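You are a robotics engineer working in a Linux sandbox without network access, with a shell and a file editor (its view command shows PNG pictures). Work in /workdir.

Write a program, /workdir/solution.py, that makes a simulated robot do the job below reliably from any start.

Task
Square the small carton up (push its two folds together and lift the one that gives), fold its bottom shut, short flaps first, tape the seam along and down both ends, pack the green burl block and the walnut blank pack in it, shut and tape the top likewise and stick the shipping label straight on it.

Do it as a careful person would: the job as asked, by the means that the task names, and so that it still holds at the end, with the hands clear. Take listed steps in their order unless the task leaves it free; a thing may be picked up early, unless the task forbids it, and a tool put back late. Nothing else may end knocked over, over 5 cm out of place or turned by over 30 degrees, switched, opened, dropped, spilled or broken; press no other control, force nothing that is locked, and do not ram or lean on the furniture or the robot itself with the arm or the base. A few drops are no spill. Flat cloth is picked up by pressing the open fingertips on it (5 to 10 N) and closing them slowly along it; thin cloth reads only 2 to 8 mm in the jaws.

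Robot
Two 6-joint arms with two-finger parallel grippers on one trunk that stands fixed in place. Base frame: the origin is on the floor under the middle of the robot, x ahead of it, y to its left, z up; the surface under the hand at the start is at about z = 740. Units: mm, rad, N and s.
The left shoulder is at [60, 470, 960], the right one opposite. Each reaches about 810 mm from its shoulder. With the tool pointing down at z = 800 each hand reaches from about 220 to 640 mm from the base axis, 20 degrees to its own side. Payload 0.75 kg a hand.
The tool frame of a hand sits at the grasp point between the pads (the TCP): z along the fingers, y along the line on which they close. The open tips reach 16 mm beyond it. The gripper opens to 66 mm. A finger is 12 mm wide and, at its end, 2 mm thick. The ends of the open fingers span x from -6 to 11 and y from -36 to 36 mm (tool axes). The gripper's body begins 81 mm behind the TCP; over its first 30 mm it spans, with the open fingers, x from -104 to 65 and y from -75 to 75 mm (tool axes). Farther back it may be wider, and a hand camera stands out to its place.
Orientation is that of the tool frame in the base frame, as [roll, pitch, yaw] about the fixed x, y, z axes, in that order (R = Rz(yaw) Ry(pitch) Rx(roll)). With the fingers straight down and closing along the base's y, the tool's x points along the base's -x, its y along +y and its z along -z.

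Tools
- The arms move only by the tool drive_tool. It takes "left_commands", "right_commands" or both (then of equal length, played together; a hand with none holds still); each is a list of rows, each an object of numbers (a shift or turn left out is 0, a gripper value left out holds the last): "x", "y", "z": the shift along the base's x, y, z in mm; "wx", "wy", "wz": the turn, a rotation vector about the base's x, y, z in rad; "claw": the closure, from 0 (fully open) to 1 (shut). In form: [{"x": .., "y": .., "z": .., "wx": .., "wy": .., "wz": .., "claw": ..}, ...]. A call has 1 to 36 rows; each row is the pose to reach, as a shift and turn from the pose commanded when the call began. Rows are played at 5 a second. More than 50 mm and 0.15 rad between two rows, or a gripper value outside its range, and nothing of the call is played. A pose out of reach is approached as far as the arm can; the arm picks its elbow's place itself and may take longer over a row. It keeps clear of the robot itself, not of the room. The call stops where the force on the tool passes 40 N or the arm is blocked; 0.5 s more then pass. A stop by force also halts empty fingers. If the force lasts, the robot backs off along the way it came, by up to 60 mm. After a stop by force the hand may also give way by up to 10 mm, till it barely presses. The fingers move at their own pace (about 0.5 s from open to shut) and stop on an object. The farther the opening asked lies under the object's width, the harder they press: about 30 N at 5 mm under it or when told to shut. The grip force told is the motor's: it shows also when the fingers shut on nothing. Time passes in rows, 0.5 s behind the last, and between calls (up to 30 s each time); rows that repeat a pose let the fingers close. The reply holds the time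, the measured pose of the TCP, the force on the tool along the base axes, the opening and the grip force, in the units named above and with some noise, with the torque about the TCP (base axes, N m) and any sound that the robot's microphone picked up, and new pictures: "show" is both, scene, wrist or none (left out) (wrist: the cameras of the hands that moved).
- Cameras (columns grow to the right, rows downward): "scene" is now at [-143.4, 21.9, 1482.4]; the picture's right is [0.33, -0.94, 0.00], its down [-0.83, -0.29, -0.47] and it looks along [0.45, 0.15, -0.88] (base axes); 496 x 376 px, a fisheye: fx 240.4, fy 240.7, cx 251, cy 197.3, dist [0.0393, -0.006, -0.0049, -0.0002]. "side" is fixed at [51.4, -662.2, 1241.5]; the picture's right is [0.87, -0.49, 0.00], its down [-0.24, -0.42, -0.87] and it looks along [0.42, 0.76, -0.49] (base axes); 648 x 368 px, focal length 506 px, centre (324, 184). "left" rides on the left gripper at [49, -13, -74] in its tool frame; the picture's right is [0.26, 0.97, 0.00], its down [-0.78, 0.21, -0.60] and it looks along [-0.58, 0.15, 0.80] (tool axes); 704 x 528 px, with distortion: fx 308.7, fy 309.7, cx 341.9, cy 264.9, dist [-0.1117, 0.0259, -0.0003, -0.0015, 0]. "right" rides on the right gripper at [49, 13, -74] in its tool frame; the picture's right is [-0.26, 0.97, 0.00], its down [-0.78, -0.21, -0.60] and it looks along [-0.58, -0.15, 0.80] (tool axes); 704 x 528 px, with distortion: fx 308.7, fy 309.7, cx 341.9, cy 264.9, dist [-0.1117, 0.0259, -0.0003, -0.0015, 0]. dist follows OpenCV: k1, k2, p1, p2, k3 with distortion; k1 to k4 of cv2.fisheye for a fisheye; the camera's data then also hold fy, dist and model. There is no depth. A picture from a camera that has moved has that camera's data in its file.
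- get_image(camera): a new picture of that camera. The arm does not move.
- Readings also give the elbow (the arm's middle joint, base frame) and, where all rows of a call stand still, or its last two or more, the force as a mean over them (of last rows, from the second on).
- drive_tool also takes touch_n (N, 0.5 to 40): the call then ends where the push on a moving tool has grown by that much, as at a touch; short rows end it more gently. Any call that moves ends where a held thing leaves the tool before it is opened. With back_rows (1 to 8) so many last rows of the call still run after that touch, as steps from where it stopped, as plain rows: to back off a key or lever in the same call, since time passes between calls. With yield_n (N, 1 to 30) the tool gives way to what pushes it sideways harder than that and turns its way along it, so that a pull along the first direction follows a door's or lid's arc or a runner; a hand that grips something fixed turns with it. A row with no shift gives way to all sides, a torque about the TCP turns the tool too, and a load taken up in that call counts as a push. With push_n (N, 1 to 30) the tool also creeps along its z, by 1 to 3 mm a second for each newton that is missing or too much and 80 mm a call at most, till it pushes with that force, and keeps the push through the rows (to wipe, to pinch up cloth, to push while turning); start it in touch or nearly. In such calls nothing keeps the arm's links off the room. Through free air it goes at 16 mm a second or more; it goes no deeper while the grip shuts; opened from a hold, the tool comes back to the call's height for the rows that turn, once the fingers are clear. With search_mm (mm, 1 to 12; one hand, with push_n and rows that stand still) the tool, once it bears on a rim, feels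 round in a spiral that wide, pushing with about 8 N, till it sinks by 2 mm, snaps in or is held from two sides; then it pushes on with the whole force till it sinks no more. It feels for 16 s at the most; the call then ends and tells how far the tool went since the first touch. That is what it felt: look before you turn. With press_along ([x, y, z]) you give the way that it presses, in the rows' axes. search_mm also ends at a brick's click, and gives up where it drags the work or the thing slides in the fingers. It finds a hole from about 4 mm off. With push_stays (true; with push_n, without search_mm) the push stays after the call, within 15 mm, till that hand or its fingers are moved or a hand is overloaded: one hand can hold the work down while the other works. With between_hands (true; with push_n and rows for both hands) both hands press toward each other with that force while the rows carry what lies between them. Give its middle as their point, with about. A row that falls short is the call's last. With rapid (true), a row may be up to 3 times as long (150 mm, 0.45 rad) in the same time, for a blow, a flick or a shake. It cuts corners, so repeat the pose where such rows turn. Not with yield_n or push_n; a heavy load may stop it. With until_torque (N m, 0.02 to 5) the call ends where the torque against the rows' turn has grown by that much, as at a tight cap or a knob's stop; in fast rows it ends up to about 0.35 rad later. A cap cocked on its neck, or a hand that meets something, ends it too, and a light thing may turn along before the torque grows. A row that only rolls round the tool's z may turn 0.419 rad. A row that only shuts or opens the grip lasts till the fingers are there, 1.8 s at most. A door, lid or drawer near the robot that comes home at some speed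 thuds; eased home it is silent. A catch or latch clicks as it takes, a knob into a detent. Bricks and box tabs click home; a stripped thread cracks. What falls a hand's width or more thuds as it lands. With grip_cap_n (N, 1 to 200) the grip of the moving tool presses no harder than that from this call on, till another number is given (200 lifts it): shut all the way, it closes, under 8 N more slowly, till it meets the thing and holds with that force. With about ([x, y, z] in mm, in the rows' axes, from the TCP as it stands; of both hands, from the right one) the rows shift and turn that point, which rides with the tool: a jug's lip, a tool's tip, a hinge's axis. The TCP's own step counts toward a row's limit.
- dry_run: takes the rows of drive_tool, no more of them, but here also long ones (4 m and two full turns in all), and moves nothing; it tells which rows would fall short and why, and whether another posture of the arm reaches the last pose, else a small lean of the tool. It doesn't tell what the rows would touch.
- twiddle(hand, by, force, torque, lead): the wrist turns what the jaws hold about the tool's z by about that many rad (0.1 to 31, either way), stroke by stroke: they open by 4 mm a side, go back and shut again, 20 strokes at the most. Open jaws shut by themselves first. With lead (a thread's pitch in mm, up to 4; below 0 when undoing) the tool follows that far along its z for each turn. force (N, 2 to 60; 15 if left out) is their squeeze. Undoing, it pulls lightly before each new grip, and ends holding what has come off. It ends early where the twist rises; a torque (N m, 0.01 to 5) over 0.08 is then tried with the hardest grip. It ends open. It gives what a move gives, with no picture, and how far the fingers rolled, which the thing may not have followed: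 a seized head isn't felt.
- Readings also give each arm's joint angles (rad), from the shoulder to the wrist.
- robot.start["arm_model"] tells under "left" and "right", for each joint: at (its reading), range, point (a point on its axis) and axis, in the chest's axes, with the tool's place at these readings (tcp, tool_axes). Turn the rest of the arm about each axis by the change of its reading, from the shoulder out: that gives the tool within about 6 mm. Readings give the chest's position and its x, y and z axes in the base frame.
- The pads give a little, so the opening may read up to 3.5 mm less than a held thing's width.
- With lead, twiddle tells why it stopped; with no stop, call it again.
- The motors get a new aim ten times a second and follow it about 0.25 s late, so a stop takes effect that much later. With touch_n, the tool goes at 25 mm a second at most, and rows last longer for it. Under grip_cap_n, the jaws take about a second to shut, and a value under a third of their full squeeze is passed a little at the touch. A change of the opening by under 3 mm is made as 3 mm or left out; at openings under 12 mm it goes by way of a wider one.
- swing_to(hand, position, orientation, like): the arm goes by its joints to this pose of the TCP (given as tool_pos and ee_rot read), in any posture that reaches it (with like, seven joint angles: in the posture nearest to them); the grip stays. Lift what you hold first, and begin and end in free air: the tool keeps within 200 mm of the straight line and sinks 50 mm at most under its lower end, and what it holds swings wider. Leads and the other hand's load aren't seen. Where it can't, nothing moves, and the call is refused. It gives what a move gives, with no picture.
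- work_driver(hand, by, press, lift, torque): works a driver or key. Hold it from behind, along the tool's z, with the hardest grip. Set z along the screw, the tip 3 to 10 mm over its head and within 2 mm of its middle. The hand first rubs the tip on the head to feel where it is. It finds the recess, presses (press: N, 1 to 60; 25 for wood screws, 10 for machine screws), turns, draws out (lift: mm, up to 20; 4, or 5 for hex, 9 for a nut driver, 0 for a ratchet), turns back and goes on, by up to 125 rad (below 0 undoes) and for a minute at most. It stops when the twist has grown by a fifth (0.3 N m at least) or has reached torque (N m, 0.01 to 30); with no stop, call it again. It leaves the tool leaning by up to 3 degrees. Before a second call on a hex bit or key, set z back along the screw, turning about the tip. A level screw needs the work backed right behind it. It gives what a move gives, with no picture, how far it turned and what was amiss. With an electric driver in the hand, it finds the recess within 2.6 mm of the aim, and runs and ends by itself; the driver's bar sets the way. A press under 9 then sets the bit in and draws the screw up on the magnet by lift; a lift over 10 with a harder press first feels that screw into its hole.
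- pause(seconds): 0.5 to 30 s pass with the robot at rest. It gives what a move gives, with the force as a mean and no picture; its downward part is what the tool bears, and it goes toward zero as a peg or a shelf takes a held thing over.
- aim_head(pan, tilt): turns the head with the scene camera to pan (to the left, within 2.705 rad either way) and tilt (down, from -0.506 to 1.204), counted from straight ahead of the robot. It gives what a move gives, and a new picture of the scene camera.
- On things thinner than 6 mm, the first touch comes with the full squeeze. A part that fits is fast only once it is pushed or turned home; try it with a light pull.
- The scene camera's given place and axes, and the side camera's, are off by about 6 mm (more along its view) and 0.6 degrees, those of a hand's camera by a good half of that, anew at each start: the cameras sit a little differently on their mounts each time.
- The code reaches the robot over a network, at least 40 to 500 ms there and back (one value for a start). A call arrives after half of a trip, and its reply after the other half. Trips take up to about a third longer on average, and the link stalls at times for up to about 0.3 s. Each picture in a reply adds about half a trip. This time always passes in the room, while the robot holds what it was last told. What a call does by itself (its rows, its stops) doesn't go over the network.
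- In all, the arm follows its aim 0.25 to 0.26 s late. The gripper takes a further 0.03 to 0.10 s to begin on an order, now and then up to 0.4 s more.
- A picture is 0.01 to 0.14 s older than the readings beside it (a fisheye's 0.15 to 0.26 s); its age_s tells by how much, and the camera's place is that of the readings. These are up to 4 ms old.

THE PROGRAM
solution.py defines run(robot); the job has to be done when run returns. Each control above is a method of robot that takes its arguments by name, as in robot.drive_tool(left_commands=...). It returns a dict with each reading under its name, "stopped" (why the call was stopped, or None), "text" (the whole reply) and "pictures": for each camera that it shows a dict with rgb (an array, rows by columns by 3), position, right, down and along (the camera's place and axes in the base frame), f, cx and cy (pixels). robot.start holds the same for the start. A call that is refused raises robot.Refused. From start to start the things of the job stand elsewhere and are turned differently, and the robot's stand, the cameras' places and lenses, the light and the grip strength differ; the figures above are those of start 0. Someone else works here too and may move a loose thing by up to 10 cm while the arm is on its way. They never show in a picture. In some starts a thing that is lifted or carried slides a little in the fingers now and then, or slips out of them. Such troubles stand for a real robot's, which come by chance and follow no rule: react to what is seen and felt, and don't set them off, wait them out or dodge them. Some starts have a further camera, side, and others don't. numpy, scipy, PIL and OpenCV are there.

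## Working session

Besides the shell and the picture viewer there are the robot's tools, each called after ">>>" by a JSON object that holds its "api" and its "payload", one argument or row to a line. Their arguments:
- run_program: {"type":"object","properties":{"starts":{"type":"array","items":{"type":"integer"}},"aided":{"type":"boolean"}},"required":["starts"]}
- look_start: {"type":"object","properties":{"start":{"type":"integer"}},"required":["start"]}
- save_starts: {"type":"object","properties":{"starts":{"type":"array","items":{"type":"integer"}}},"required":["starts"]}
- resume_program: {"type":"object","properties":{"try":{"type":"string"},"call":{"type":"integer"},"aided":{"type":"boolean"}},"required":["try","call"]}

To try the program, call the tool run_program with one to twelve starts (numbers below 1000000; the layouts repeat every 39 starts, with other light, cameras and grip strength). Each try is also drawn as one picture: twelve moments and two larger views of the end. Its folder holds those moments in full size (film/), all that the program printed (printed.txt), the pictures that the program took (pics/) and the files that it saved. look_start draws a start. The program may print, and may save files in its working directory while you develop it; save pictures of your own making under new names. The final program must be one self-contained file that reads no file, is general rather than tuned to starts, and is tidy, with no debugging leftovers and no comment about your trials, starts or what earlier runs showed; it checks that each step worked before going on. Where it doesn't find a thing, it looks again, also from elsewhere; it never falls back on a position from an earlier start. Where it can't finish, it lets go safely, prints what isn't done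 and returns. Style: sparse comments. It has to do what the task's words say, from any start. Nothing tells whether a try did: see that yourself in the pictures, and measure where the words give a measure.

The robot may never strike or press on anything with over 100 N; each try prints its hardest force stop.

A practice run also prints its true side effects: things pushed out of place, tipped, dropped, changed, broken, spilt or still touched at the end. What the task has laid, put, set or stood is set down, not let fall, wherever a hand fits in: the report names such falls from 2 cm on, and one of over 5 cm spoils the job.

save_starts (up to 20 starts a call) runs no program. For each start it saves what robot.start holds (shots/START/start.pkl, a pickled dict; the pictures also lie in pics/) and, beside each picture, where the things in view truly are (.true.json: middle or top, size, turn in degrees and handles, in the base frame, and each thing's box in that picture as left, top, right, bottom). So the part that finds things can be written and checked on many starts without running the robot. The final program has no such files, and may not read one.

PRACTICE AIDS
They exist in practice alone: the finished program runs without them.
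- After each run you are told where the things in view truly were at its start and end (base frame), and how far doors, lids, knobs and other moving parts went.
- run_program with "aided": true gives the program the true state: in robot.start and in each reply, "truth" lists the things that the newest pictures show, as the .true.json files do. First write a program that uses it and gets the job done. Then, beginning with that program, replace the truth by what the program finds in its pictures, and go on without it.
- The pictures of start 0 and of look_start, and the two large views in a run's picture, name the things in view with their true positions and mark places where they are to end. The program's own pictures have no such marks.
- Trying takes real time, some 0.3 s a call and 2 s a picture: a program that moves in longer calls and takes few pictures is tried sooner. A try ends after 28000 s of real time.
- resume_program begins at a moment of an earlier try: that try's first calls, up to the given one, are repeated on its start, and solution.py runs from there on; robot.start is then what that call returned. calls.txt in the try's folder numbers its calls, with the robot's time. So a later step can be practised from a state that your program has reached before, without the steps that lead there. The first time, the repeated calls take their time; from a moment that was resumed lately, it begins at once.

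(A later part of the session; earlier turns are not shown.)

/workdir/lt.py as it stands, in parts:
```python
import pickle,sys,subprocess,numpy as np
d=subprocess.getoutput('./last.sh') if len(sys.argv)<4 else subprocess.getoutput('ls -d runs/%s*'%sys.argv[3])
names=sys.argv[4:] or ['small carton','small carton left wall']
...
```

```bash
cd /workdir && cat src/d2_eyes.py
```

```text
PLATFORM = np.array([(-242, -605, 833), (178, -605, 833), (178, 605, 833), (-242, 605, 833)], float)
WOOD, GREY, RED, ORANGE = vec(0, 0), vec(-0.18, 0.31), vec(0.83, 0.13), vec(0.26, -0.57)
BLOCKS = {"green burl block": (vec(120, 45, 34), vec(-0.75, -0.03), 0.2), "walnut blank pack": (vec(130, 44, 22), vec(0.23, -0.11), 0.07)}
LABEL, LABEL_Z = vec(114, 76), 815.0
ROLL, ROLLER, ROLLER_R = vec(39, 8, 29), vec(141.5, -50.5, 29), 12.0
CELL = 4.0
ARM_SPREAD = vec(*np.radians([1, 1, 1, 3, 3, 3]), 8, 8, 5)


def grid(us, vs):
    return np.array([(u, v) for u in us for v in vs], float)


def ring(centre, r):
    a = np.linspace(0, 2 * math.pi, 10, endpoint=False)
    return np.column_stack([np.cos(a), np.sin(a)]) * r + centre


def on(T, points, z=0.0):
    return apply(T, np.column_stack([points, np.full(len(points), z)]))


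def orange(colour):
    return like(colour, ORANGE, 0.2)


def white(colour):
    return like(colour, GREY, 0.15) * np.clip((colour.mean(-1) - 1.05) / 0.25, 0, 1)


def match(view, z, area, turns, marks, pad=70):
    """The place and turn at which a pattern shows best in a level plane, and how well (0 to 1).

    A mark holds a map over the picture, the points where it is high and those where it is low."""
    xs, ys = (np.arange(a - pad * CELL, b + pad * CELL, CELL) for a, b in area)
    px = view.project(np.stack([*np.meshgrid(xs, ys, indexing="ij"), np.full((len(xs), len(ys)), z)], -1))
    maps = [view.sample(m.astype(np.float32), px) for m, _, _ in marks]
    best = (-1.0,)
    for yaw in turns:
        def mean(m, points):
            cells = np.rint(np.reshape(points, (-1, 2)) @ rz(math.radians(yaw))[:2, :2].T / CELL).astype(int) + pad
            return sum(m[i:i + len(xs) - 2 * pad, j:j + len(ys) - 2 * pad] for i, j in cells) / max(len(cells), 1)

        score = np.prod([np.clip(mean(m, high) - mean(m, low), 0, 1) + 0.1 for m, (_, high, low) in zip(maps, marks)], 0)
        i, j = np.unravel_index(score.argmax(), score.shape)
        best = max(best, (score[i, j] ** (1 / len(marks)) - 0.1, xs[i + pad], ys[j + pad], yaw))
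    return best[1:], best[0]


def find_table_edge(view):
    xs, ys = np.arange(200, 400, 2.0), np.arange(-600, 200, 10.0)
    colour = np.median(view.sample(view.image, view.project(np.stack([*np.meshgrid(xs, ys, indexing="ij"), np.full((len(xs), len(ys)), TABLE)], -1))), 1)
    return xs[np.argmax((like(colour, WOOD, 0.1) > 0.5) & (colour.mean(1) > 0.78))]


def block_model(name):
    """A model is a pair: what gives its edges at a pose, and what tells whether two colours may meet at one."""
    size, shade, width = BLOCKS[name]
    hx, hy, h = size / (2, 2, 1)

    def edges(T):
        posts = [pieces(*apply(T, [(s * hx, t * hy, 0), (s * hx, t * hy, h)]), 1) for s, t in grid((-1, 1), (-1, 1))]
        return np.vstack([rectangle(T, hx, hy, (5, 2, 5, 2), z) for z in (0, h)] + posts), 1, [(T @ pose(h / 2 * Z), size / 2 - 1)]

    def gate(a, b):
        return np.max([like(a, shade, width * 1.5), like(b, shade, width * 1.5), np.abs(like(a, WOOD, 0.1) - like(b, WOOD, 0.1))], 0) * 0.5

    return edges, gate


def label_model():
    return lambda T: (rectangle(T, *LABEL / 2, (6, 4, 6, 4)), 1, []), lambda a, b: np.clip(white(b) - white(a), 0, 1) * 0.3


def gun_model():
    def edges(T):
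        roll, hub = [circle(T, ROLL + z * Z, 54, 12) for z in (-24, 24)], circle(T, ROLL + 25 * Z, 38, 10)
        handle = [rectangle(T @ pose((-87, -17, 29)), 66, 11, (4, 0, 4, 1), z) for z in (-12, 12)]
        solids = [(T @ pose(ROLL, rot(Z, t)), vec(49, 19, 23)) for t in (0, 45, 90, 135)] + [(T @ pose((-87, -17, 29)), vec(65, 10, 11))]
        return np.vstack([*roll, hub, *handle]), 1, solids

    return edges, lambda a, b: np.max([like(c, shade, 0.2) for c in (a, b) for shade in (RED, ORANGE)], 0) * 0.3


def untaped(a, b):
    return np.maximum(orange(a), orange(b)) < 0.4


def card_colour(a, b):
    return np.maximum(like(a, WOOD, 0.12), like(b, WOOD, 0.12)) * untaped(a, b)


def seam_model():
    def edges(T):
        return np.vstack([rectangle(T @ pose((0, s * FLAP / 2, CARD)), LONG / 2 - 3, FLAP / 2 - 0.5, (12, 6, 12, 6)) for s in (1, -1)]), 1, []

    return edges, lambda a, b: like(b, WOOD, 0.12) * np.clip(b.mean(-1) * 3 - 1.6, 0, 1) * untaped(a, b)


def flat_model():
    hx, left, right = DEEP / 2 + FLAP, LONG / 2, -LONG / 2 - SHORT
    half = np.array([(DEEP / 2, right, 12), (DEEP / 2, right + 3, 12), (hx, right + 3, 12), (hx, left - SHORT, 12),
                     (hx, left - SHORT, CARD), (hx, left - 3, CARD), (hx, left - 3, 7), (DEEP / 2, left - 3, 7), (DEEP / 2, left, 7)])
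    counts = [0, 3, 8, 0, 5, 0, 3, 0]
    edges = outline(np.vstack([half, half[::-1] * (-1, 1, 1)]), counts + [4] + counts[::-1] + [4])
    return lambda T: (apply(T, edges), 1, []), lambda a, b: like(b, WOOD, 0.1) * (b.mean(-1) > a.mean(-1)) * 1.5


def finger_model(side):
    """The outline of the open fingers as the hand's own camera sees it."""
    lines = [(((x, 33 * s, -40), (-2, 33 * s, 12)), ((10.2, 38 * s, 10), (16, 52 * s, -20))) for s, x in ((SIGN[side], -5.7), (-SIGN[side], -13.1))]
    edges = np.vstack([pieces(*line, 6) for pair in lines for line in pair])
    return lambda T: (apply(T, edges), 1, []), lambda a, b: (np.minimum(a, b).mean(-1) < 0.45) * (np.maximum(a, b).mean(-1) > 0.4) * 0.3


def fit_level(view, model, guess, z, least, spread=(5, 5, 5)):
    x, found = view.fit(lambda x: model[0](placed(*x[:2], z, x[2])), guess, spread, model[1])
    return placed(*x[:2], z, x[2]) if found > least else None


def find_block(view, name, floor, area=((200, 640), (-350, 520))):
    size, shade, width = BLOCKS[name]
    own, light = like(view.image, shade, width) * (view.image.mean(2) > 0.3), white(view.image)
    ends = grid(size[0] / 2 - vec(32, 20, 8), (-12, 0, 12))
    guess, score = match(view, floor + size[2], area, range(-90, 90, 10),
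                         [(own, ends, []), (own, -ends, []), (light, grid((-10, 0, 10), (-12, 0, 12)), grid((-10, 10), (-34, 34)))], 20)
    return fit_level(view, block_model(name), guess, floor, 0.25) if score > 0.35 else None


def block_seen_at(view, name, A):
    size, shade, width = BLOCKS[name]
    end = grid(size[0] / 2 - vec(22, 14, 6), (-15, 0, 15))
    shares = [view.shows(on(A, s * end, size[2]), lambda colour: like(colour, shade, 1.6 * width) * (like(colour, WOOD, 0.08) < 0.5)) for s in (1, -1)]
    note('   block shows', I(np.array(shares) * 100))
    return min(shares) > 0.6


def find_label(view):
    light = white(view.image)
    dark = like(view.image, GREY, 0.12) * (view.image.mean(2) < 0.9)
    hx, hy = LABEL / 2
    side = grid((-20, 0, 20, 40), (hy + 9,))
    guess, score = match(view, LABEL_Z, ((380, 760), (-200, 450)), range(-70, 71, 5),
                         [(light, grid((-50, -25, 0, 25, 50), (-32, 0, 32)), []), (dark, side, []), (dark, side * (1, -1), []), (dark, grid((hx + 12,), (-25, 0, 25)), [])], 24)
    return fit_level(view, label_model(), guess, LABEL_Z, 0.4) if score > 0.35 else None


def prism(points, *heights):
    return np.vstack([on(np.eye(4), np.array(points, float), z) for z in heights])


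# The gun lies on its side plate; after a fall it may stand on its belly, back or head, or lie on its other side.
GUN_RESTS = [pose(z * Z, rot(Y, -pitch) @ rot(X, roll)) @ pose(-29 * Z)
             for z, pitch, roll in ((29, 0, 0), (45.6, 6.7, 90), (49, 20.5, -90), (87, -48, -90), (29, 0, 180))]
HANDLE, REEL = prism(grid((-150, -25), (-25, -9)), 18, 41), prism(ring(ROLL[:2], 53), 7, 52)
NOSE = prism([(70, -36), (137, -61), (150, -53)], 8, 50)
PLATE = prism([(-38, 25), (-38, -30), (148, -52), (140, -28), (50, 25)], 1)
HUBS = [prism(ring(ROLL[:2], 36), z) for z in (4, 54)]


def gun_cover(view, A, colours):
    """For the gun's red and for its orange parts at A: how many pixels are in sight, and how many of them have that colour."""
    eye = apply(inv(A), view.T[:3, 3])
    groups = [[(HANDLE, 1)], [(REEL, 2), (HUBS[int(eye[2] > 29)], 1)], [(NOSE, 2)]]
    parts = sum(sorted(groups, key=lambda group: -np.linalg.norm(group[0][0].mean(0) - eye)), []) + [(PLATE, 0)] * int(eye[2] < 0)
    px = view.project(apply(A, np.vstack([points for points, _ in parts]))).clip(-999, 1999)
    drawn = np.zeros(view.hidden.shape, np.uint8)
    for part, (_, k) in zip(np.split(px, np.cumsum([len(points) for points, _ in parts])), parts):
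        cv2.fillConvexPoly(drawn, cv2.convexHull(np.int32(part * 8)), k, shift=3)
    x, y, w, h = cv2.boundingRect(drawn)
    at = np.s_[y:y + h, x:x + w]
    masks = [(drawn[at] == k) & (view.hidden[at] == 0) for k in (1, 2)]
    return np.array([(mask.sum(), colour[at][mask].sum()) for mask, colour in zip(masks, colours)])


def gun_colours(view):
    """Where the picture is red and where it is orange, with the glints on the tape filled in."""
    red = like(view.image, RED, 0.28) > 0.3
    return red, ndimage.binary_closing(red | (orange(view.image) > 0.3), np.ones((7, 7))) & ~red


def climb(score, x, steps):
    """The best score near x and its place, found by ever shorter steps."""
    top = score(x), tuple(x)
    for step in steps:
        while (new := max((score(p), tuple(p)) for p in top[1] + step * np.vstack([np.eye(len(x)), -np.eye(len(x))])))[0] > top[0]:
            top = new
    return top


def find_gun(view):
    colours, disc = gun_colours(view), np.vstack([ring((0, 0), r) for r in (15, 35, 55)])
    (*middle, _), score = match(view, TABLE + 40, ((200, 900), (-980, 60)), [0], [(colour, disc, []) for colour in colours], 15)
    eye = view.T[:3, 3]

    def at(x, rest):
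        return placed(*x[:2], TABLE, x[2]) @ rest

    def gain(rest):
        return lambda x: gun_cover(view, at(x, rest), colours).sum(0) @ (-0.5, 1)

    fits = []
    for rest in GUN_RESTS if score > 0.08 else ():
        p = middle + (eye[:2] - middle) * (apply(rest, 29 * Z)[2] - 30) / (eye[2] - TABLE)
        starts = sorted(((*(p + d), yaw) for d in grid(*[(-36, -12, 12, 36)] * 2) for yaw in range(-180, 180, 20)), key=gain(rest))
        fits += [(*climb(gain(rest), x, (10, 4, 1.5)), rest) for x in starts[-3:]]
    if fits:
        _, guess, rest = max(fits, key=lambda fit: fit[0])
        seen, right = gun_cover(view, at(guess, rest), colours).sum(0)
        edges, gate = gun_model()
        x, found = view.fit(lambda x: edges(at(x, rest)), guess, (4, 4, 3), gate)
        note('   gun', I([max(f[0] for f in fits[k:k + 3]) for k in (0, 3, 6, 9, 12)]), I(100 * right / (seen + 1)), '%.2f' % found, I(at(x, rest)[:2, 3]), '%d' % x[2])
        return at(x, rest) if found > 0.15 and right > 0.58 * seen + 20 else None


def gun_seen_at(view, A):
    seen, red = gun_cover(view, A, gun_colours(view))[0]
    note('   gun shows', seen, red)
    return red > 0.55 * seen


def tape_shares(view, box):
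    """How much of the far end, of the seam and of the near end is seen to be taped."""
    ends = [[(s * (LONG / 2 + CARD), y, z) for y in (-8, 0, 8) for z in (-12, -24, -36, -48)] for s in (1, -1)]
    seam = [(x, y, CARD) for x in range(-100, 101, 10) for y in (-7, 7)]
    return [view.shows(apply(box.rim, points), orange) for points in (ends[0], seam, ends[1])]


def find_flat(view):
    """The frame of the flat carton: under the middle of the wall that lies on the table, y toward the left fold."""
    woody = like(view.image, WOOD, 0.15) > 0.5
    light = np.where(woody, np.clip(np.log(view.image.mean(2) + 0.01) + 2 * tint(view.image)[..., 0], -0.2, 0.3), 0) * 6
    hx, left, right = DEEP / 2 + FLAP, LONG / 2, -LONG / 2 - SHORT
    xs, ys, band = np.linspace(-hx + 12, hx - 12, 10), np.linspace(right + 12, left - 12, 14), vec(7, 14, 30)
    marks = [(light, grid(part, y - s * band), grid(part, y + s * band)) for y, s in ((left, 1), (right, -1)) for part in np.split(xs, 2)]
    marks += [(light, grid(hx - band, ys), grid(hx + band, ys)), (light, grid(2.5 * band - hx, ys), grid(-hx - band, ys))]
    guess, score = match(view, TABLE + 7, ((280, 600), (-400, 120)), np.arange(-60, 61, 2.5), marks, 82)
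    return fit_level(view, flat_model(), guess, TABLE, 0.4, (5, 5, 2)) if score > 0.2 else None


def find_carton(view, box, spread=(16, 16, 6), walls=8, flaps=8):
    """The carton near its expected state, and how well its edges were found."""
    spread = np.concatenate([spread, [walls, 1], np.broadcast_to(flaps, 4)])
    x, found = view.fit(lambda x: Carton(box.stance, x).edges(), box.state, spread, card_colour)
    box = Carton(box.stance, x)
    return box, found + (0.15 * tape_shares(view, box)[1] if box.flaps.min() > 70 else 0)


def find_seam(view, B):
    """Where the rim B seems to be for the hand that rests on it."""
    edges, gate = seam_model()
    x, found = view.fit(lambda x: edges(nudged(B, x, -56 * X)), np.zeros(6), (7, 3.5, 3, 1, 0.7, 0.8), gate)
    note('   close', x, '%.2f' % found)
    return nudged(B, x, -56 * X) if found > 0.5 else B


def drum(T, centre, r, eye, n):
    """The outline of a 48 mm wide drum on the gun as it is seen from eye."""
    d = apply(inv(T), eye) - centre
    a = math.atan2(d[1], d[0]) + np.linspace(-1, 1, n + 1) * math.acos(r / np.linalg.norm(d[:2]))
    arc = centre + r * np.column_stack([np.cos(a), np.sin(a), 0 * a])
    return outline(apply(T, np.vstack([arc - 24 * Z, arc[::-1] + 24 * Z])), ([1] * n + [4]) * 2)


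def sight_gun(view, T, box):
    """The pose of the held gun, which is expected at T."""
    eye, solid = view.T[:3, 3], [(box.frame, vec(LONG, SHORT, DEEP + 2 * CARD) / 2)]

    def model(x):
        W = nudged(T, x, ROLLER)
        edges = np.vstack([drum(W, ROLL, 54, eye, 8), drum(W, ROLLER, ROLLER_R, eye, 3), *(pieces(*apply(W, [(78, -32, z), (130, -58, z)]), 3) for z in (5, 53))])
        return edges, np.ones(len(edges)), solid + [(W @ pose(ROLL), vec(38, 38, 22)), (W @ pose((104, -42, 29), rot(Z, -27)), vec(36, 1, 22))]

    def cover(x):
        W = nudged(T, x, ROLLER)
        inner, outer = (view.sample(tape, view.project(apply(W, [[(u, -50, z) for u in range(20, 150, 12) for z in zs]]))).mean() for zs in ((10, 29, 48), (-4, 62)))
        return inner - outer

    tape = orange(view.image).astype(np.float32)
    start = max((vec(u, 0, z, 0, turn, 0) for u in range(-30, 31, 10) for z in range(-60, 61, 6) for turn in range(-20, 21, 5)), key=cover)
    x, found = view.fit(model, start * (0.5, 1, 1, 1, 1, 1), (12, 4, 5, 1.5, 4, 1.5), lambda a, b: np.abs(like(a, ORANGE, 0.25) - like(b, ORANGE, 0.25)) * 0.5)
    return nudged(T, x * (1, 0, 1, 0, 1, 0), ROLLER) if found > 0.4 else None


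def table_shade(view):
    spots = on(np.eye(4), grid(range(310, 540, 8), range(-700, 200, 8)), TABLE)
    colours = view.sample(view.image, view.project(spots[None]))[0]
    colours = colours[colours.mean(1) > 0.6 * np.percentile(colours.mean(1), 90)]
    unburnt = colours[colours[:, 0] <= max(1.54, np.percentile(colours[:, 0], 10))]
    return np.median(unburnt / unburnt[:, 1:2], 0) * np.median(colours[:, 1])


class Eyes:
    def __init__(self, rig):
        self.rig, self.mount, self.head_known, self.shades = rig, np.eye(4), False, {}
        self.told_mounts = {arm.side: inv(arm.raw) @ Camera(rig.picture(arm.side)).T for arm in (rig.left, rig.right)}
        self.hand_mounts = dict(self.told_mounts)

    def view(self, picture):
        """The head's picture with the robot blanked out."""
        view = View(picture, self.mount)
        view.balance(table_shade(view))
        arms = np.zeros(view.hidden.shape, np.uint8)
        for arm in (self.rig.left, self.rig.right):
            _, elbow, wrist = forward(arm.side, arm.q, True)
            p, r = arm.balls(arm.q)
            links = np.vstack([np.linspace(shoulder(arm.side), elbow, 9), np.linspace(elbow, wrist, 9)])
            for c, size in zip(np.vstack([p, links]), np.append(r + 22, [55] * 18)):
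                cv2.circle(arms, tuple(map(int, view.project(c))), int(size * view.K[0, 0] / np.linalg.norm(c - view.T[:3, 3])) + 1, 1, -1)
        grey = (tint(view.image)[..., 1] > 0.15) & (view.image.mean(2) < 1.1) | (view.image.mean(2) < 0.25)
        view.hidden = ((arms > 0) & grey | (ndimage.maximum_filter(view.rgb.max(2), 3) < 12)).astype(np.float32)
        if self.head_known:
            cv2.fillPoly(view.hidden, [np.rint(view.project(outline(PLATFORM + 2 * X, (10, 30, 10, 30))[:, 0])).astype(np.int32)], 1)
        return view

    def hand_view(self, arm):
        """A hand's picture at half size, with the fingers blanked out."""
        picture = self.rig.picture(arm.side)
        half = {k: picture[k] / 2 - 0.25 * (k[0] == "c") for k in ("f", "fy", "cx", "cy")}
        view = View({**picture, **half, "rgb": cv2.resize(picture["rgb"], None, fx=0.5, fy=0.5, interpolation=cv2.INTER_AREA)})
        view.q = arm.joints_at(view.T @ inv(self.told_mounts[arm.side]))
        view.T = forward(arm.side, view.q) @ self.hand_mounts[arm.side]
        if arm.side not in self.shades:
            self.shades[arm.side] = 0.94 * table_shade(view)
        view.balance(self.shades[arm.side])
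        dark = (view.image.mean(2) < 0.45) & (like(view.image, GREY / 2, 0.2) > 0.3)
        view.hidden = ndimage.maximum_filter(ndimage.minimum_filter(dark, 7), 7).astype(np.float32)
        return view

    def held_gun(self, T, box):
        """While the left hand holds the flaps down, its camera looks along the seam at the gun."""
        view = self.hand_view(self.rig.left)
        view.T = box.rim @ inv(find_seam(view, box.rim)) @ view.T
        return sight_gun(view, T, box)

    def calibrate_head(self, picture):
        """Find how the head camera sits on its mount from the outline of the robot's own platform."""
        view, edges = self.view(picture), outline(PLATFORM, (10, 30, 10, 30))
        shade = np.median(view.sample(view.image, view.project(pieces((100, -300, 833), (100, 300, 833), 30))).reshape(-1, 3), 0)

        def gate(a, b):
            level = np.exp(-(np.log(b.mean(-1) / shade.mean() + 1e-3) / 0.5) ** 4)
            return level * like(b, tint(shade), 0.07) * np.clip((tint(b) - tint(a))[..., 1] / 0.06, 0, 1)

        x, found = view.locate((lambda T: (apply(T, edges), 1, []), gate), np.eye(4), (4, 4, 7, 0.5, 0.5, 0.5))
        self.mount, self.head_known = nudged(self.mount, x), found > 0.6

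    def calibrate_arm(self, side, views, marks):
        """Find the errors of an arm and its camera from its views of things at known places, the first of them the flat carton."""
        def tool(view, x):
            return forward(side, view.q, error=x[:9] * ARM_SPREAD) @ pose(R=from_rotvec(x[9:] * 0.006))

        nudges = []
        for view in views:
            hidden, view.hidden = view.hidden, 0 * view.hidden
            nudges.append(view.locate(finger_model(side), forward(side, view.q), (2, 2, 3.5, 0.3, 0.3, 0.3))[0])
            view.hidden = hidden
        mount, x = nudged(self.hand_mounts[side], np.median(nudges, 0)), np.zeros(12)
        wrist, seen = apply(inv(mount), -HAND * Z), {}
        for view in views:
            nudge, found = view.locate(*marks[0], (7, 7, 7, 3, 3, 3), wrist)
            view.T = nudged(view.T, nudge, wrist)
            if found > 0.5:
                seen[view] = view.sightings(*marks[0], 2)
        for loss in ("soft_l1", "cauchy", "cauchy"):
            x = least_squares(lambda x: np.concatenate([v.misses(tool(v, x) @ mount, s) for v, s in seen.items()] + [x]), x, loss=loss, f_scale=0.7).x
            for view in views:
                view.T = tool(view, x) @ mount
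                seen[view] = np.vstack([view.sightings(*mark) for mark in marks])
        agreeing = [np.sum(np.abs(v.misses(v.T, s)) < 0.7) for v, s in seen.items()]
        note('  calibrated', side, np.degrees(x[:6] * ARM_SPREAD[:6]), x[6:9] * ARM_SPREAD[6:], np.median(nudges, 0)[:3], I(agreeing), I([len(s) for s in seen.values()]))
        if sum(n > 15 for n in agreeing) < 3:
            raise Failed(f"the {side} hand's camera doesn't find the carton")
        errors[side], self.hand_mounts[side] = x[:9] * ARM_SPREAD, pose(R=from_rotvec(x[9:] * 0.006)) @ mount
```

```bash
cd /workdir && sed -i "s#subprocess.getoutput('ls -d runs/%s\*'%sys.argv\[3\])#subprocess.getoutput('ls -d runs/%s* | head -1'%sys.argv[3])#" lt.py && python3 lt.py 186 200 092_start1 "red tape gun" | cut -c1-220; echo;  python3 lt.py 176 200 092_start0 "red tape gun" | cut -c1-220; ls runs/092_start1/ runs/092_start1/pics | head -30; cat src/dev.py | head -70
```

```text
188 dri L [298 -74 934] [0 0 21] R [524 -564 1018] [-2 0 -1] g66 [472 -548 827] y159.0 t90 
190 dri L [298 -74 934] [0 0 22] R [526 -563 925] [1 0 1] g60 [472 -548 827] y159.0 t90 
191 dri L [298 -74 934] [1 0 22] R [527 -564 924] [1 -1 3] g33 [473 -547 827] y161.0 t90 
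192 dri L [298 -74 934] [1 1 22] R [524 -562 989] [0 0 -2] g59 [473 -547 827] y161.0 t90 
193 dri L [298 -74 934] [2 1 23] R [245 -490 1118] [1 -1 1] g59 [473 -547 827] y161.0 t90 
195 dri L [298 -74 934] [1 0 22] R [528 -561 1018] [-2 0 -2] g65 [473 -547 827] y161.0 t90 
197 dri L [298 -74 934] [0 0 22] R [532 -562 926] [2 1 1] g59 [473 -547 827] y161.0 t90 
198 dri L [298 -74 934] [2 -1 22] R [532 -563 926] [1 1 2] g33 [473 -546 827] y163.0 t90 
199 dri L [298 -74 934] [2 0 23] R [529 -563 989] [0 0 -1] g59 [473 -546 827] y163.0 t90 
200 dri L [298 -74 934] [2 1 22] R [244 -491 1118] [1 0 2] g59 [473 -546 827] y163.0 t90 

176 dri L [289 -81 934] [1 0 22] R [238 -492 1116] [2 -1 1] g66  
179 dri L [289 -81 934] [0 2 22] R [682 -652 860] [-4 1 0] g66 [592 -609 789] y156.0 t90 
181 dri L [289 -81 934] [2 -1 22] R [686 -653 772] [1 0 5] g60 [587 -606 789] y157.0 t90 
182 dri L [289 -81 934] [1 -1 22] R [685 -653 772] [-2 1 6] g34 [586 -607 790] y152.0 t90 
183 dri L [289 -81 934] [0 0 24] R [680 -652 824] [0 0 -1] g60 [583 -606 789] y152.0 t90 
184 dri L [289 -81 934] [1 1 24] R [237 -492 1116] [1 0 1] g60  
186 dri L [289 -81 934] [0 1 24] R [669 -658 860] [-3 0 0] g66 [583 -606 789] y152.0 t90 
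188 dri L [289 -82 937] [-2 2 6] R [669 -658 816] [-2 1 0] g60 [583 -606 789] y152.0 t90 row 5 (right hand):
189 dri L [288 -82 935] [3 -2 16] R [669 -658 816] [-3 0 0] g60 [583 -606 789] y152.0 t90 
190 dri L [288 -81 935] [1 0 15] R [668 -657 876] [0 0 -1] g60 [583 -606 789] y152.0 t90 
191 dri L [288 -81 935] [1 1 15] R [238 -491 1120] [0 0 1] g60  
192 swi L [288 -81 935] [2 1 16] R [236 -490 1116] [2 -1 1] g60  
194 dri L [288 -80 935] [1 1 16] R [672 -657 860] [-4 1 0] g66 [583 -606 789] y152.0 t90 
196 dri L [289 -81 937] [-1 2 5] R [684 -660 827] [0 0 1] g60 [595 -610 789] y152.0 t90 row 6 (right hand):
197 dri L [288 -80 935] [2 -2 17] R [684 -660 827] [0 0 1] g60 [595 -610 789] y152.0 t90 
198 dri L [288 -80 935] [1 -2 16] R [683 -662 889] [0 0 -1] g60 [595 -610 789] y152.0 t90 
199 dri L [288 -80 935] [1 -1 16] R [237 -492 1123] [1 0 2] g60  
200 swi L [288 -80 935] [1 0 17] R [236 -490 1116] [1 -1 1] g60  
runs/092_start1/:
calls.txt
film
film.png
log.pkl
out.txt
pics
printed.txt
solution.py
state_0.pkl
state_1.pkl
state_2.pkl
state_3.pkl
state_4.pkl
state_5.pkl

runs/092_start1/pics:
000_left.json
000_left.png
000_right.json
000_right.png
000_scene.json
000_scene.png
000_side.json
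000_side.png
001_left.json
001_left.png
002_right.json
002_right.png
007_scene.json


import sys, pickle, json, traceback, time as _time
np.set_printoptions(precision=1, suppress=True, linewidth=200)
LOG, _OUT = [], []
def print(*a):
    _OUT.append(' '.join(str(x) for x in a))
    open('out.txt', 'w').write('\n'.join(_OUT) + '\n')
note = print
def I(a): return str(np.round(a).astype(int).tolist()).replace(',', '')
class Spy:
    def __init__(self, robot):
        self.r, self.start, self.Refused, self.n, self.k = robot, robot.start, robot.Refused, 0, 0
        self.truth = {t['name']: t for t in robot.start.get('truth', [])}
        self.fresh = self.last = robot.start
        self.seen = {}
    def __getattr__(self, name):
        f = getattr(self.r, name)
        def g(**a):
            r = f(**a)
            self.n += 1; self.k += 1
            self.fresh = r
            if 'left_tool_pos' in r: self.last = r
            if 'truth' in r: self.seen = {t['name']: t for t in r.get('truth', [])}
            for t in r.get('truth', []): self.truth[t['name']] = t
            LOG.append(dict(n=self.n, k=self.k, name=name, args=a, reply={k: v for k, v in r.items() if k != 'pictures'},
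                            pics={c: {k: v for k, v in p.items() if k != 'rgb'} for c, p in r.get('pictures', {}).items()}))
            if r.get('stopped') and 'as much as was asked' not in r['stopped']: print('  [%d] STOPPED %s' % (self.n, r['stopped'][:70]))
            for k in r:
                if ('heard' in k or 'reach' in k) and 'rip' not in str(r[k]): print('  [%d] %s: %s' % (self.n, k, str(r[k])[:90]))
            return r
        return g
NAMES = ['front', 'left', 'back', 'right']
def true_frame(rig):
    seen, mem = rig.robot.seen, rig.robot.truth
    get = lambda n, d=0: mem['small carton ' + n]['now'] if 'small carton ' + n in mem else d
    ang = next((seen['small carton %s wall' % n]['now'] if n != 'back' else 180 - seen['small carton back wall']['now'] for n in NAMES[1:] if 'small carton %s wall' % n in seen), get('left wall', 90))
    up, lo = [get(n + ' top flap') for n in NAMES], [get(n + ' bottom flap') for n in NAMES]
    names = ['small carton'] + ['small carton %s wall' % n for n in NAMES[1:]] + ['small carton %s %s flap' % (n, e) for e in ('top', 'bottom') for n in NAMES]
    pairs = [(P[0][:3, 3], seen[n]['centre']) for n, P in zip(names, panels(ang, up, lo)) if n in seen]
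    if len(pairs) < 3: return None
    A, B = (np.array(a, float) for a in zip(*pairs))
    Rm = Rotation.align_vectors(B - B.mean(0), A - A.mean(0))[0].as_matrix()
    return pose(B.mean(0) - Rm @ A.mean(0), Rm), ang, up, lo
def true_carton(rig):
    t = true_frame(rig)
    if t is None: return None
    F, ang, up, lo = t
    if F[2, 1] > 0.99:
        C = F @ pose((75 * math.cos(math.radians(ang)), 0, 0), LYING.T)
        return Carton('lying', (*C[:2, 3], heading(C), ang, 0, *up))
    if F[2, 2] < -0.99:
        C = F @ pose(R=rot(Y, 180)); b = Carton('on flaps', (*F[:2, 3], heading(C), 180 - ang, F[2, 3] - 866.5, lo[0], lo[3], lo[2], lo[1]))
    elif F[2, 2] > 0.99: b = Carton('on bottom', (*F[:2, 3], heading(F), ang, F[2, 3] - 794.1, *up))
    else: return None
    if not -135 < b.yaw < 45: b = Carton(b.stance, (*b.state[:2], (b.yaw + 360) % 360 - 180, *b.state[3:5], *np.roll(b.flaps, 2)))
    return b
def tbox(rig):
    b = true_carton(rig)
    if b is not None: return '%s %s' % (b.stance[-5:], I(b.state))
    t = true_frame(rig)
    return '?' if t is None else 'TILTED %s z%s ang%.0f' % (I(t[0][:3, 3]), I(t[0][:3, 2] * 100), t[1])
def head(rig): return '[%d t%.0f]' % (rig.robot.n, rig.last['time_s'])
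def state(rig, tag='', more=''):
    print(head(rig), tag, *('| %s e%s F%s g%.0f' % (a.side[0].upper(), I(a.read[:3, 3] - a.goal[:3, 3]), I(a.force), a.opening) for a in (rig.left, rig.right)), more)
def snap(rig, tag=''):
    state(rig, tag, tbox(rig))
def csnap(rig, box, found):
    print(head(rig), 'see', box.stance[-5:], I(box.state), '%.2f' % found, 'true', tbox(rig))
def tthing(rig, n):
```

```bash
cd /workdir && cat src/b_robot.py; grep -n "HULL" -A8 src/a_core.py | head -30
```

```text
STIFFNESS = vec(90, 207, 225, 75, 140, 18)
SAG = vec(0, 10, 10.5, 0, 0, 0) / 1000
PLAY = vec(4.5, 6.5, 7, 5, 3.5, 4) / 1000
NO_FORCE = np.zeros(3)
CLUTTER = 815.0
HULL = np.array([(0, s * y, z, r) for s in (1, -1) for y, z, r in ((33, 8, 9), (40, -35, 16), (60, -96, 20), (20, -96, 25))]
                + [(50, 0, -78, 20), (-82, 0, -115, 28), (-40, 0, -125, 20), (0, 0, -140, 35), (0, 0, -195, 40)], float)


def row(base, T, claw):
    d = T[:3, 3] - base[:3, 3]
    w = rotvec(T[:3, :3] @ base[:3, :3].T)
    out = dict(zip(("x", "y", "z", "wx", "wy", "wz"), map(float, (*d, *w))))
    if claw is not None:
        out["claw"] = float(claw)
    return out


def along_path(poses, p):
    """The pose on a path that lies nearest to the point p."""
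    best = []
    for A, B in zip(poses, poses[1:]):
        d = B[:3, 3] - A[:3, 3]
        best.append(blend(A, B, np.clip((p - A[:3, 3]) @ d / max(d @ d, 1e-9), 0, 1)))
    return min(best, key=lambda T: np.linalg.norm(T[:3, 3] - p))


class Arm:
    """goal is where the tool is meant to be; cmd is what the soft joints are told so that it gets there."""

    def __init__(self, rig, side):
        self.rig, self.side = rig, side
        self.effort, self.trend, self.lost = NO_FORCE, np.zeros(6), True
        self.carry()
        self.cmd, self.goal = self.felt_command(), self.read

    def carry(self, weight=0.0, middle=(0, 0, 0), point=(0, 0, 0), balls=()):
        """What the hand holds: its weight, its middle, the point where efforts act and balls round it (tool frame)."""
        self.weight, self.points = weight, np.array([middle, point], float)
        self.hull = np.vstack([HULL, *balls])

    def joints_at(self, raw):
        rough = np.delete(np.array(self.rig.last[self.side + "_joint angles"], float), 2)
        q = nearest(self.side, raw, rough, AS_READ)
        return rough if q is None else q

    def balls(self, q):
        T, elbow, wrist = forward(self.side, q, True)
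        arm = [wrist + s * (elbow - wrist) for s in (0.2, 0.4, 0.6)]
        return np.vstack([apply(T, self.hull[:, :3]), arm]), np.append(self.hull[:, 3], [35] * 3)

    @property
    def raw(self):
        r = self.rig.last
        return pose(r[self.side + "_tool_pos"], Rotation.from_euler("xyz", r[self.side + "_ee_rot"]).as_matrix())

    @property
    def q(self):
        return self.joints_at(self.raw)

    @property
    def read(self):
        return forward(self.side, self.q)

    @property
    def opening(self):
        return self.rig.last[self.side + "_finger_gap"]

    @property
    def force(self):
        return np.array(self.rig.last[self.side + "_contact_force"], float)

    @property
    def moment(self):
        return np.array(self.rig.last[self.side + "_moment"], float) * 1000

    def away(self, *shifts):
        """Poses at these shifts from the goal, cut short where the arm doesn't reach so far."""
        def reached(T):
            q = nearest(self.side, T, self.q)
            return q is not None and margin(q) > 0

        cuts = ((1, 1, 1), (0.5, 0.5, 1), (0, 0, 1), (0, 0, 0.6), (0, 0, 0.3))
        return [next(filter(reached, (shifted(self.goal, np.multiply(d, cut)) for cut in cuts)), self.goal) for d in shifts]

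    def command(self, q, effort, trend):
        loads, torque = np.array([Z * self.weight, effort]), 0
        if loads.any():
            p = apply(forward(self.side, q), self.points)
            torque = vec(*(np.sum((apply(forward(self.side, q + d), self.points) - p) * loads) * 10 for d in np.eye(6) * 1e-4))
        return forward(self.side, q - SAG + PLAY * trend + torque / STIFFNESS, error=AS_READ)

    def felt_command(self):
        return self.command(self.q, -self.force - Z * self.weight, 0)

    def gave_up(self, cmd):
        """After lagging far behind, the robot drops its command; the motors' force tells whether it has."""
        felt, told = (self.felt_command() - self.raw)[:3, 3], (cmd - self.raw)[:3, 3]
        return math.hypot(*told[:2]) > 18 and felt[:2] @ told[:2] < 0.35 * told[:2] @ told[:2]

    def commands(self, steps):
        q, out = nearest(self.side, self.goal, self.q), []
        q = self.q if q is None else q
        for T, effort in steps:
            new = nearest(self.side, T, q)
            if new is None or margin(new) < -0.05:
                raise Failed(f"the {self.side} hand can't reach {T[:3, 3].round()}")
            self.trend, q = np.clip(self.trend + (new - q) / 0.004, -1, 1), new
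            out.append(self.command(q, effort, self.trend))
        return out


class Rig:
    def __init__(self, robot):
        self.robot, self.last = robot, robot.start
        errors.update(left=AS_READ, right=AS_READ)
        self.left, self.right = Arm(self, "left"), Arm(self, "right")
        self.obstacles, self.sounds = {}, []

    def call(self, name, **args):
        try:
            reply = getattr(self.robot, name)(**args)
        except self.robot.Refused as why:
            raise Failed(f"{name} was refused: {why}")
        if "left_tool_pos" in reply:
            self.last = reply
        self.sounds += [str(v) for k, v in reply.items() if "heard" in k]
        return reply

    def play(self, commands, gaps, **options):
        """Send lists of commanded poses of equal length; returns why it was stopped, or None."""
        arms = list(commands)
        rows = {a: [] for a in arms}
        for i in range(len(commands[arms[0]])):
            at = {a: rows[a][-1] if rows[a] else a.cmd for a in arms}
            n = max(1, *(math.ceil(max(d / 49, w / 0.147)) for d, w in (gap(at[a], commands[a][i]) for a in arms)))
            for a in arms:
                rows[a] += [blend(at[a], commands[a][i], (k + 1) / n) for k in range(n)]
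        total = len(rows[arms[0]])
        size = math.ceil(total / math.ceil(total / 36))
        claws = {a: 1 - g / 66 for a, g in gaps.items() if g is not None}
        lists = {a.side + "_commands": [row(a.cmd, T, claws.get(a)) for T in rows[a][:size]] for a in arms}
        reply = self.call("drive_tool", **lists, **options)
        stop = reply["stopped"] or ""
        for a in arms:
            played = [a.cmd] + rows[a][:size]
            short = any(key.startswith(a.side + " hand") and "reach" in key for key in reply)
            if "row's line" in stop:
                a.cmd, a.lost = along_path(played, a.raw[:3, 3]), True
            elif stop or short or a.gave_up(played[-1]):
                a.cmd, a.lost = a.felt_command(), True
            else:
                a.cmd = played[-1]
        if stop and "row's line" not in stop:
            for a in {self.left, self.right} - set(arms):
                told, a.cmd, a.lost = a.cmd, a.felt_command(), True
                if a.effort.any() and a.side + " hand" not in stop:
                    self.play({a: [told]}, {})
        if "left the tool" in stop:
            for a in arms:
                if a.weight and a.opening < 12:
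                    a.carry()
                    return f"the {a.side} hand lost what it held"
            size, stop = int(re.search(r"\d+", stop)[0]), ""
        if stop or size == total:
            return stop
        return self.play({a: rows[a][size:] for a in arms}, gaps, **options)

    def drive(self, paths, gaps={}, efforts={}, speed=150.0, spin=0.6, hold=0, **options):
        """Take the tools through lists of poses while they exert forces (one for all poses, or one for each).

        Returns whether it ended at a touch that was asked for."""
        arms = list(paths)
        steps = {a: [] for a in arms}
        at = {a: (a.goal, a.effort) for a in arms}
        for i in range(len(paths[arms[0]])):
            to = {a: (paths[a][i], np.broadcast_to(efforts.get(a, NO_FORCE), (len(paths[a]), 3))[i]) for a in arms}
            n = 1
            for a in arms:
                d, w = gap(at[a][0], to[a][0])
                ramp = np.linalg.norm(to[a][1] - at[a][1]) / 4
                n = max(n, math.ceil(max(d / min(speed / 5, 40), w / min(spin / 5, 0.125), ramp) - 1e-6))
            for a in arms:
                steps[a] += [(blend(at[a][0], to[a][0], s), at[a][1] + s * (to[a][1] - at[a][1])) for s in np.arange(1, n + 1) / n]
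            at = to
        commands = {a: a.commands(steps[a] + steps[a][-1:] * hold) for a in arms}
        stop = self.play(commands, gaps, **options)
        for a in arms:
            a.goal, a.effort = (a.read, NO_FORCE) if stop else at[a]
        if stop and "as much as was asked" not in stop:
            raise Failed(stop)
        return bool(stop)

    def go(self, arm, *poses, opening=None, effort=NO_FORCE, **options):
        return self.drive({arm: list(poses) or [arm.goal]}, {arm: opening}, {arm: effort}, **options)

    def trim(self, arm, z):
        """Bring the tool to this height as closely as the joints' friction allows."""
        for _ in range(3):
            miss = z - arm.read[2, 3]
            if abs(miss) > 0.9:
                self.go(arm, shifted(arm.goal, miss * Z))

    def seat(self, goals, effort, short=6.0, also=NO_FORCE):
        """Go to these poses and press there, wherever the surface turns out to be; returns the shifts from the poses."""
        way = unit(effort)
        depths = {a: -short for a in goals}
        for _ in range(6):
            self.drive({a: [shifted(T, depths[a] * way)] for a, T in goals.items()}, efforts={a: effort + also for a in goals}, speed=50)
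            slacks = {a: (apply(a.read, a.points[1]) - apply(a.goal, a.points[1])) @ way for a in goals}
            note('     slack', *('%.1f+%.1f F %s' % (depths[a], slacks[a], I(a.force)) for a in goals))
            if max(map(abs, slacks.values())) < 1.5:
                break
            depths = {a: depths[a] + np.clip(slacks[a], -8, 8) for a in goals}
        return [a.goal[:3, 3] - T[:3, 3] for a, T in goals.items()]

    def room(self, arm, q, others):
        """The distances of an arm from the things on the table, from each obstacle and from other balls."""
        p, r = arm.balls(q)
        out = [p[:, 2] - CLUTTER] + [outside(p, *box) for box in self.obstacles.values()]
        out += [(np.linalg.norm(p[:, None] - c, axis=2) - s).min(1) for c, s in others]
        return (np.array(out) - r).min(1)

    def route(self, arm, start, end, others):
        """Joints from start to end; the hand rises and draws in at either end as far as it must to pass clear."""
        legs = []
        for q in (start, end):
            T = forward(arm.side, q)
            home = unit((shoulder(arm.side) + 150 * X - T[:3, 3]) * (1, 1, 0))
            steps = ((0, 0), (50, 0), (40, 70), (110, 60), (110, 160), (190, 160))
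            ways = [follow(arm.side, [T, shifted(T, up * Z + min(up, back) / 3 * home), shifted(T, up * Z + back * home)], q) for up, back in steps]
            legs.append([w if k else w[:1] for k, w in enumerate(ways) if w is not None and (k == 0 or min(map(margin, w)) > 0)])
        wanted = np.minimum(np.minimum(self.room(arm, start, others), self.room(arm, end, others)) - 3, 25)
        best = (-np.inf, None)
        for _, i, j in sorted((i + j, i, j) for i in range(len(legs[0])) for j in range(len(legs[1]))):
            out, back = legs[0][i], legs[1][j][::-1]
            n = math.ceil(np.abs(back[0] - out[-1]).max() / 0.12) + 1
            way = np.vstack([out, np.linspace(out[-1], back[0], n + 1)[1:-1], back])
            best = max(best, (min((self.room(arm, q, others) - wanted).min() for q in way), way), key=lambda b: b[0])
            if best[0] >= 0:
                break
        return best[1]

    def travel(self, targets, gaps={}):
        """Go to poses in free air, or to given joint angles."""
        starts = {a: nearest(a.side, a.goal, a.q) for a in (self.left, self.right)}
        ends = {**starts, **{a: T if np.ndim(T) == 1 else posture(a.side, T) for a, T in targets.items()}}
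        ways = {a: self.route(a, starts[a], ends[a], [b.balls(q[b]) for q in (starts, ends) for b in q if b is not a]) for a in targets}
        n = max(len(w) for w in ways.values())
        paths = {a: [forward(a.side, w[min(i, len(w) - 1)]) for i in range(1, n)] for a, w in ways.items()}
        self.drive(paths, gaps, speed=200.0)
        for a in targets:
            if a.lost or gap(a.read, a.goal)[0] > 16:
                self.swing(a, a.goal)

    def swing(self, arm, T, like=None):
        q = nearest(arm.side, T, arm.q if like is None else like)
        if q is None:
            raise Failed(f"the {arm.side} hand can't reach {T[:3, 3].round()}")
        arm.trend = np.clip((q - arm.q) / 0.004, -1, 1)
        cmd = arm.command(q, NO_FORCE, arm.trend)
        reply = self.call("swing_to", hand=arm.side, position=[float(a) for a in cmd[:3, 3]],
                          orientation=[float(a) for a in Rotation.from_matrix(cmd[:3, :3]).as_euler("xyz")],
                          like=[float(a) for a in np.insert(q, 2, 0)])
        arm.effort, arm.lost = NO_FORCE, bool(reply["stopped"])
        arm.cmd, arm.goal = (arm.felt_command(), arm.read) if arm.lost else (cmd, T)
        if arm.lost:
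            raise Failed(reply["stopped"])

    def picture(self, name):
        return self.robot.get_image(camera=name)["pictures"][name]
```

```bash
cd /workdir && ls runs/092_start0/pics | grep png | sed -n 40,80p | tr '\n' ' '; cat mont.py | head -30; cat q58.py
```

```text
162_scene.png 163_scene.png 164_scene.png 166_right.png 175_scene.png 176_scene.png 178_right.png 185_scene.png 186_scene.png 188_right.png 195_scene.png 196_scene.png 197_scene.png 198_scene.png 200_right.png 209_scene.png 210_scene.png 212_right.png 218_scene.png 220_right.png 226_scene.png 228_right.png 234_scene.png 236_right.png 249_scene.png 250_scene.png 252_right.png 257_scene.png 259_right.png 264_scene.png 266_right.png 271_scene.png 273_right.png 284_scene.png 285_scene.png 287_right.png 289_scene.png 297_scene.png 298_scene.png 300_right.png 302_scene.png #!/usr/bin/env python3
"""mont.py out cols scale files...  (file may end in @x0,y0,x1,y1)"""
import sys,os
from PIL import Image, ImageDraw
def mont(out,cols,scale,files):
    import glob
    files=[g+('@'+f.split('@')[1] if '@' in f else '') for f in files for g in sorted(glob.glob(f.split('@')[0]))]
    ims=[]
    for f in files:
        crop=None
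        if '@' in f: f,c=f.split('@'); crop=tuple(map(int,c.split(',')))
        im=Image.open(f).convert('RGB')
        if crop: im=im.crop(crop)
        im=im.resize((int(im.width*scale),int(im.height*scale)),Image.LANCZOS)
        ImageDraw.Draw(im).text((3,3),os.path.basename(f)[:-4],fill=(255,255,0))
        ims.append(im)
    W=max(i.width for i in ims);H=max(i.height for i in ims)
    rows=(len(ims)+cols-1)//cols
    M=Image.new('RGB',(W*cols,H*rows))
    for i,im in enumerate(ims): M.paste(im,((i%cols)*W,(i//cols)*H))
    M.save(out)
if __name__=='__main__':
    mont(sys.argv[1],int(sys.argv[2]),float(sys.argv[3]),sys.argv[4:])
from rl import *
import sys,os,plib,time
def I(a): return str(np.round(a).astype(int).tolist()).replace(',', '')
plib.I=I; N=[]; plib.note=lambda *a:N.append(a)
def one(name,v,t):
    N.clear(); t0=time.time(); A=find_gun(v)
    s='%s %s'%(name,' '.join(map(str,N[0][1:4])) if N else '')
    if A is None: s+=' NONE'
    elif t: s+=' z%.0f d%s %.0f'%(A[2,2],I(apply(A,29*Z)-t['centre']),(heading(A)-t['yaw']+180)%360-180)
    print(s,'%.1fs'%(time.time()-t0))
if sys.argv[1]=='shots':
  for s in sorted(map(int,os.listdir('shots'))):
    st=pickle.load(open(f'shots/{s}/start.pkl','rb')); rig=Rig(Fake(st)); rig.picture=lambda n:st['pictures'][n]; eyes=Eyes(rig); pic=st['pictures']['scene']
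    one(s,eyes.view(pic),{t['name']:t for t in json.load(open(f'shots/{s}/pics/000_scene.true.json'))['things']}.get('red tape gun'))
else:
  for a in sys.argv[1:]:
    run,lo,hi=a.split(':')
    for k,v,tr,rig in views(run,'scene',int(lo),int(hi)): one('%s %d'%(run,k),v,tr.get('red tape gun'))
```

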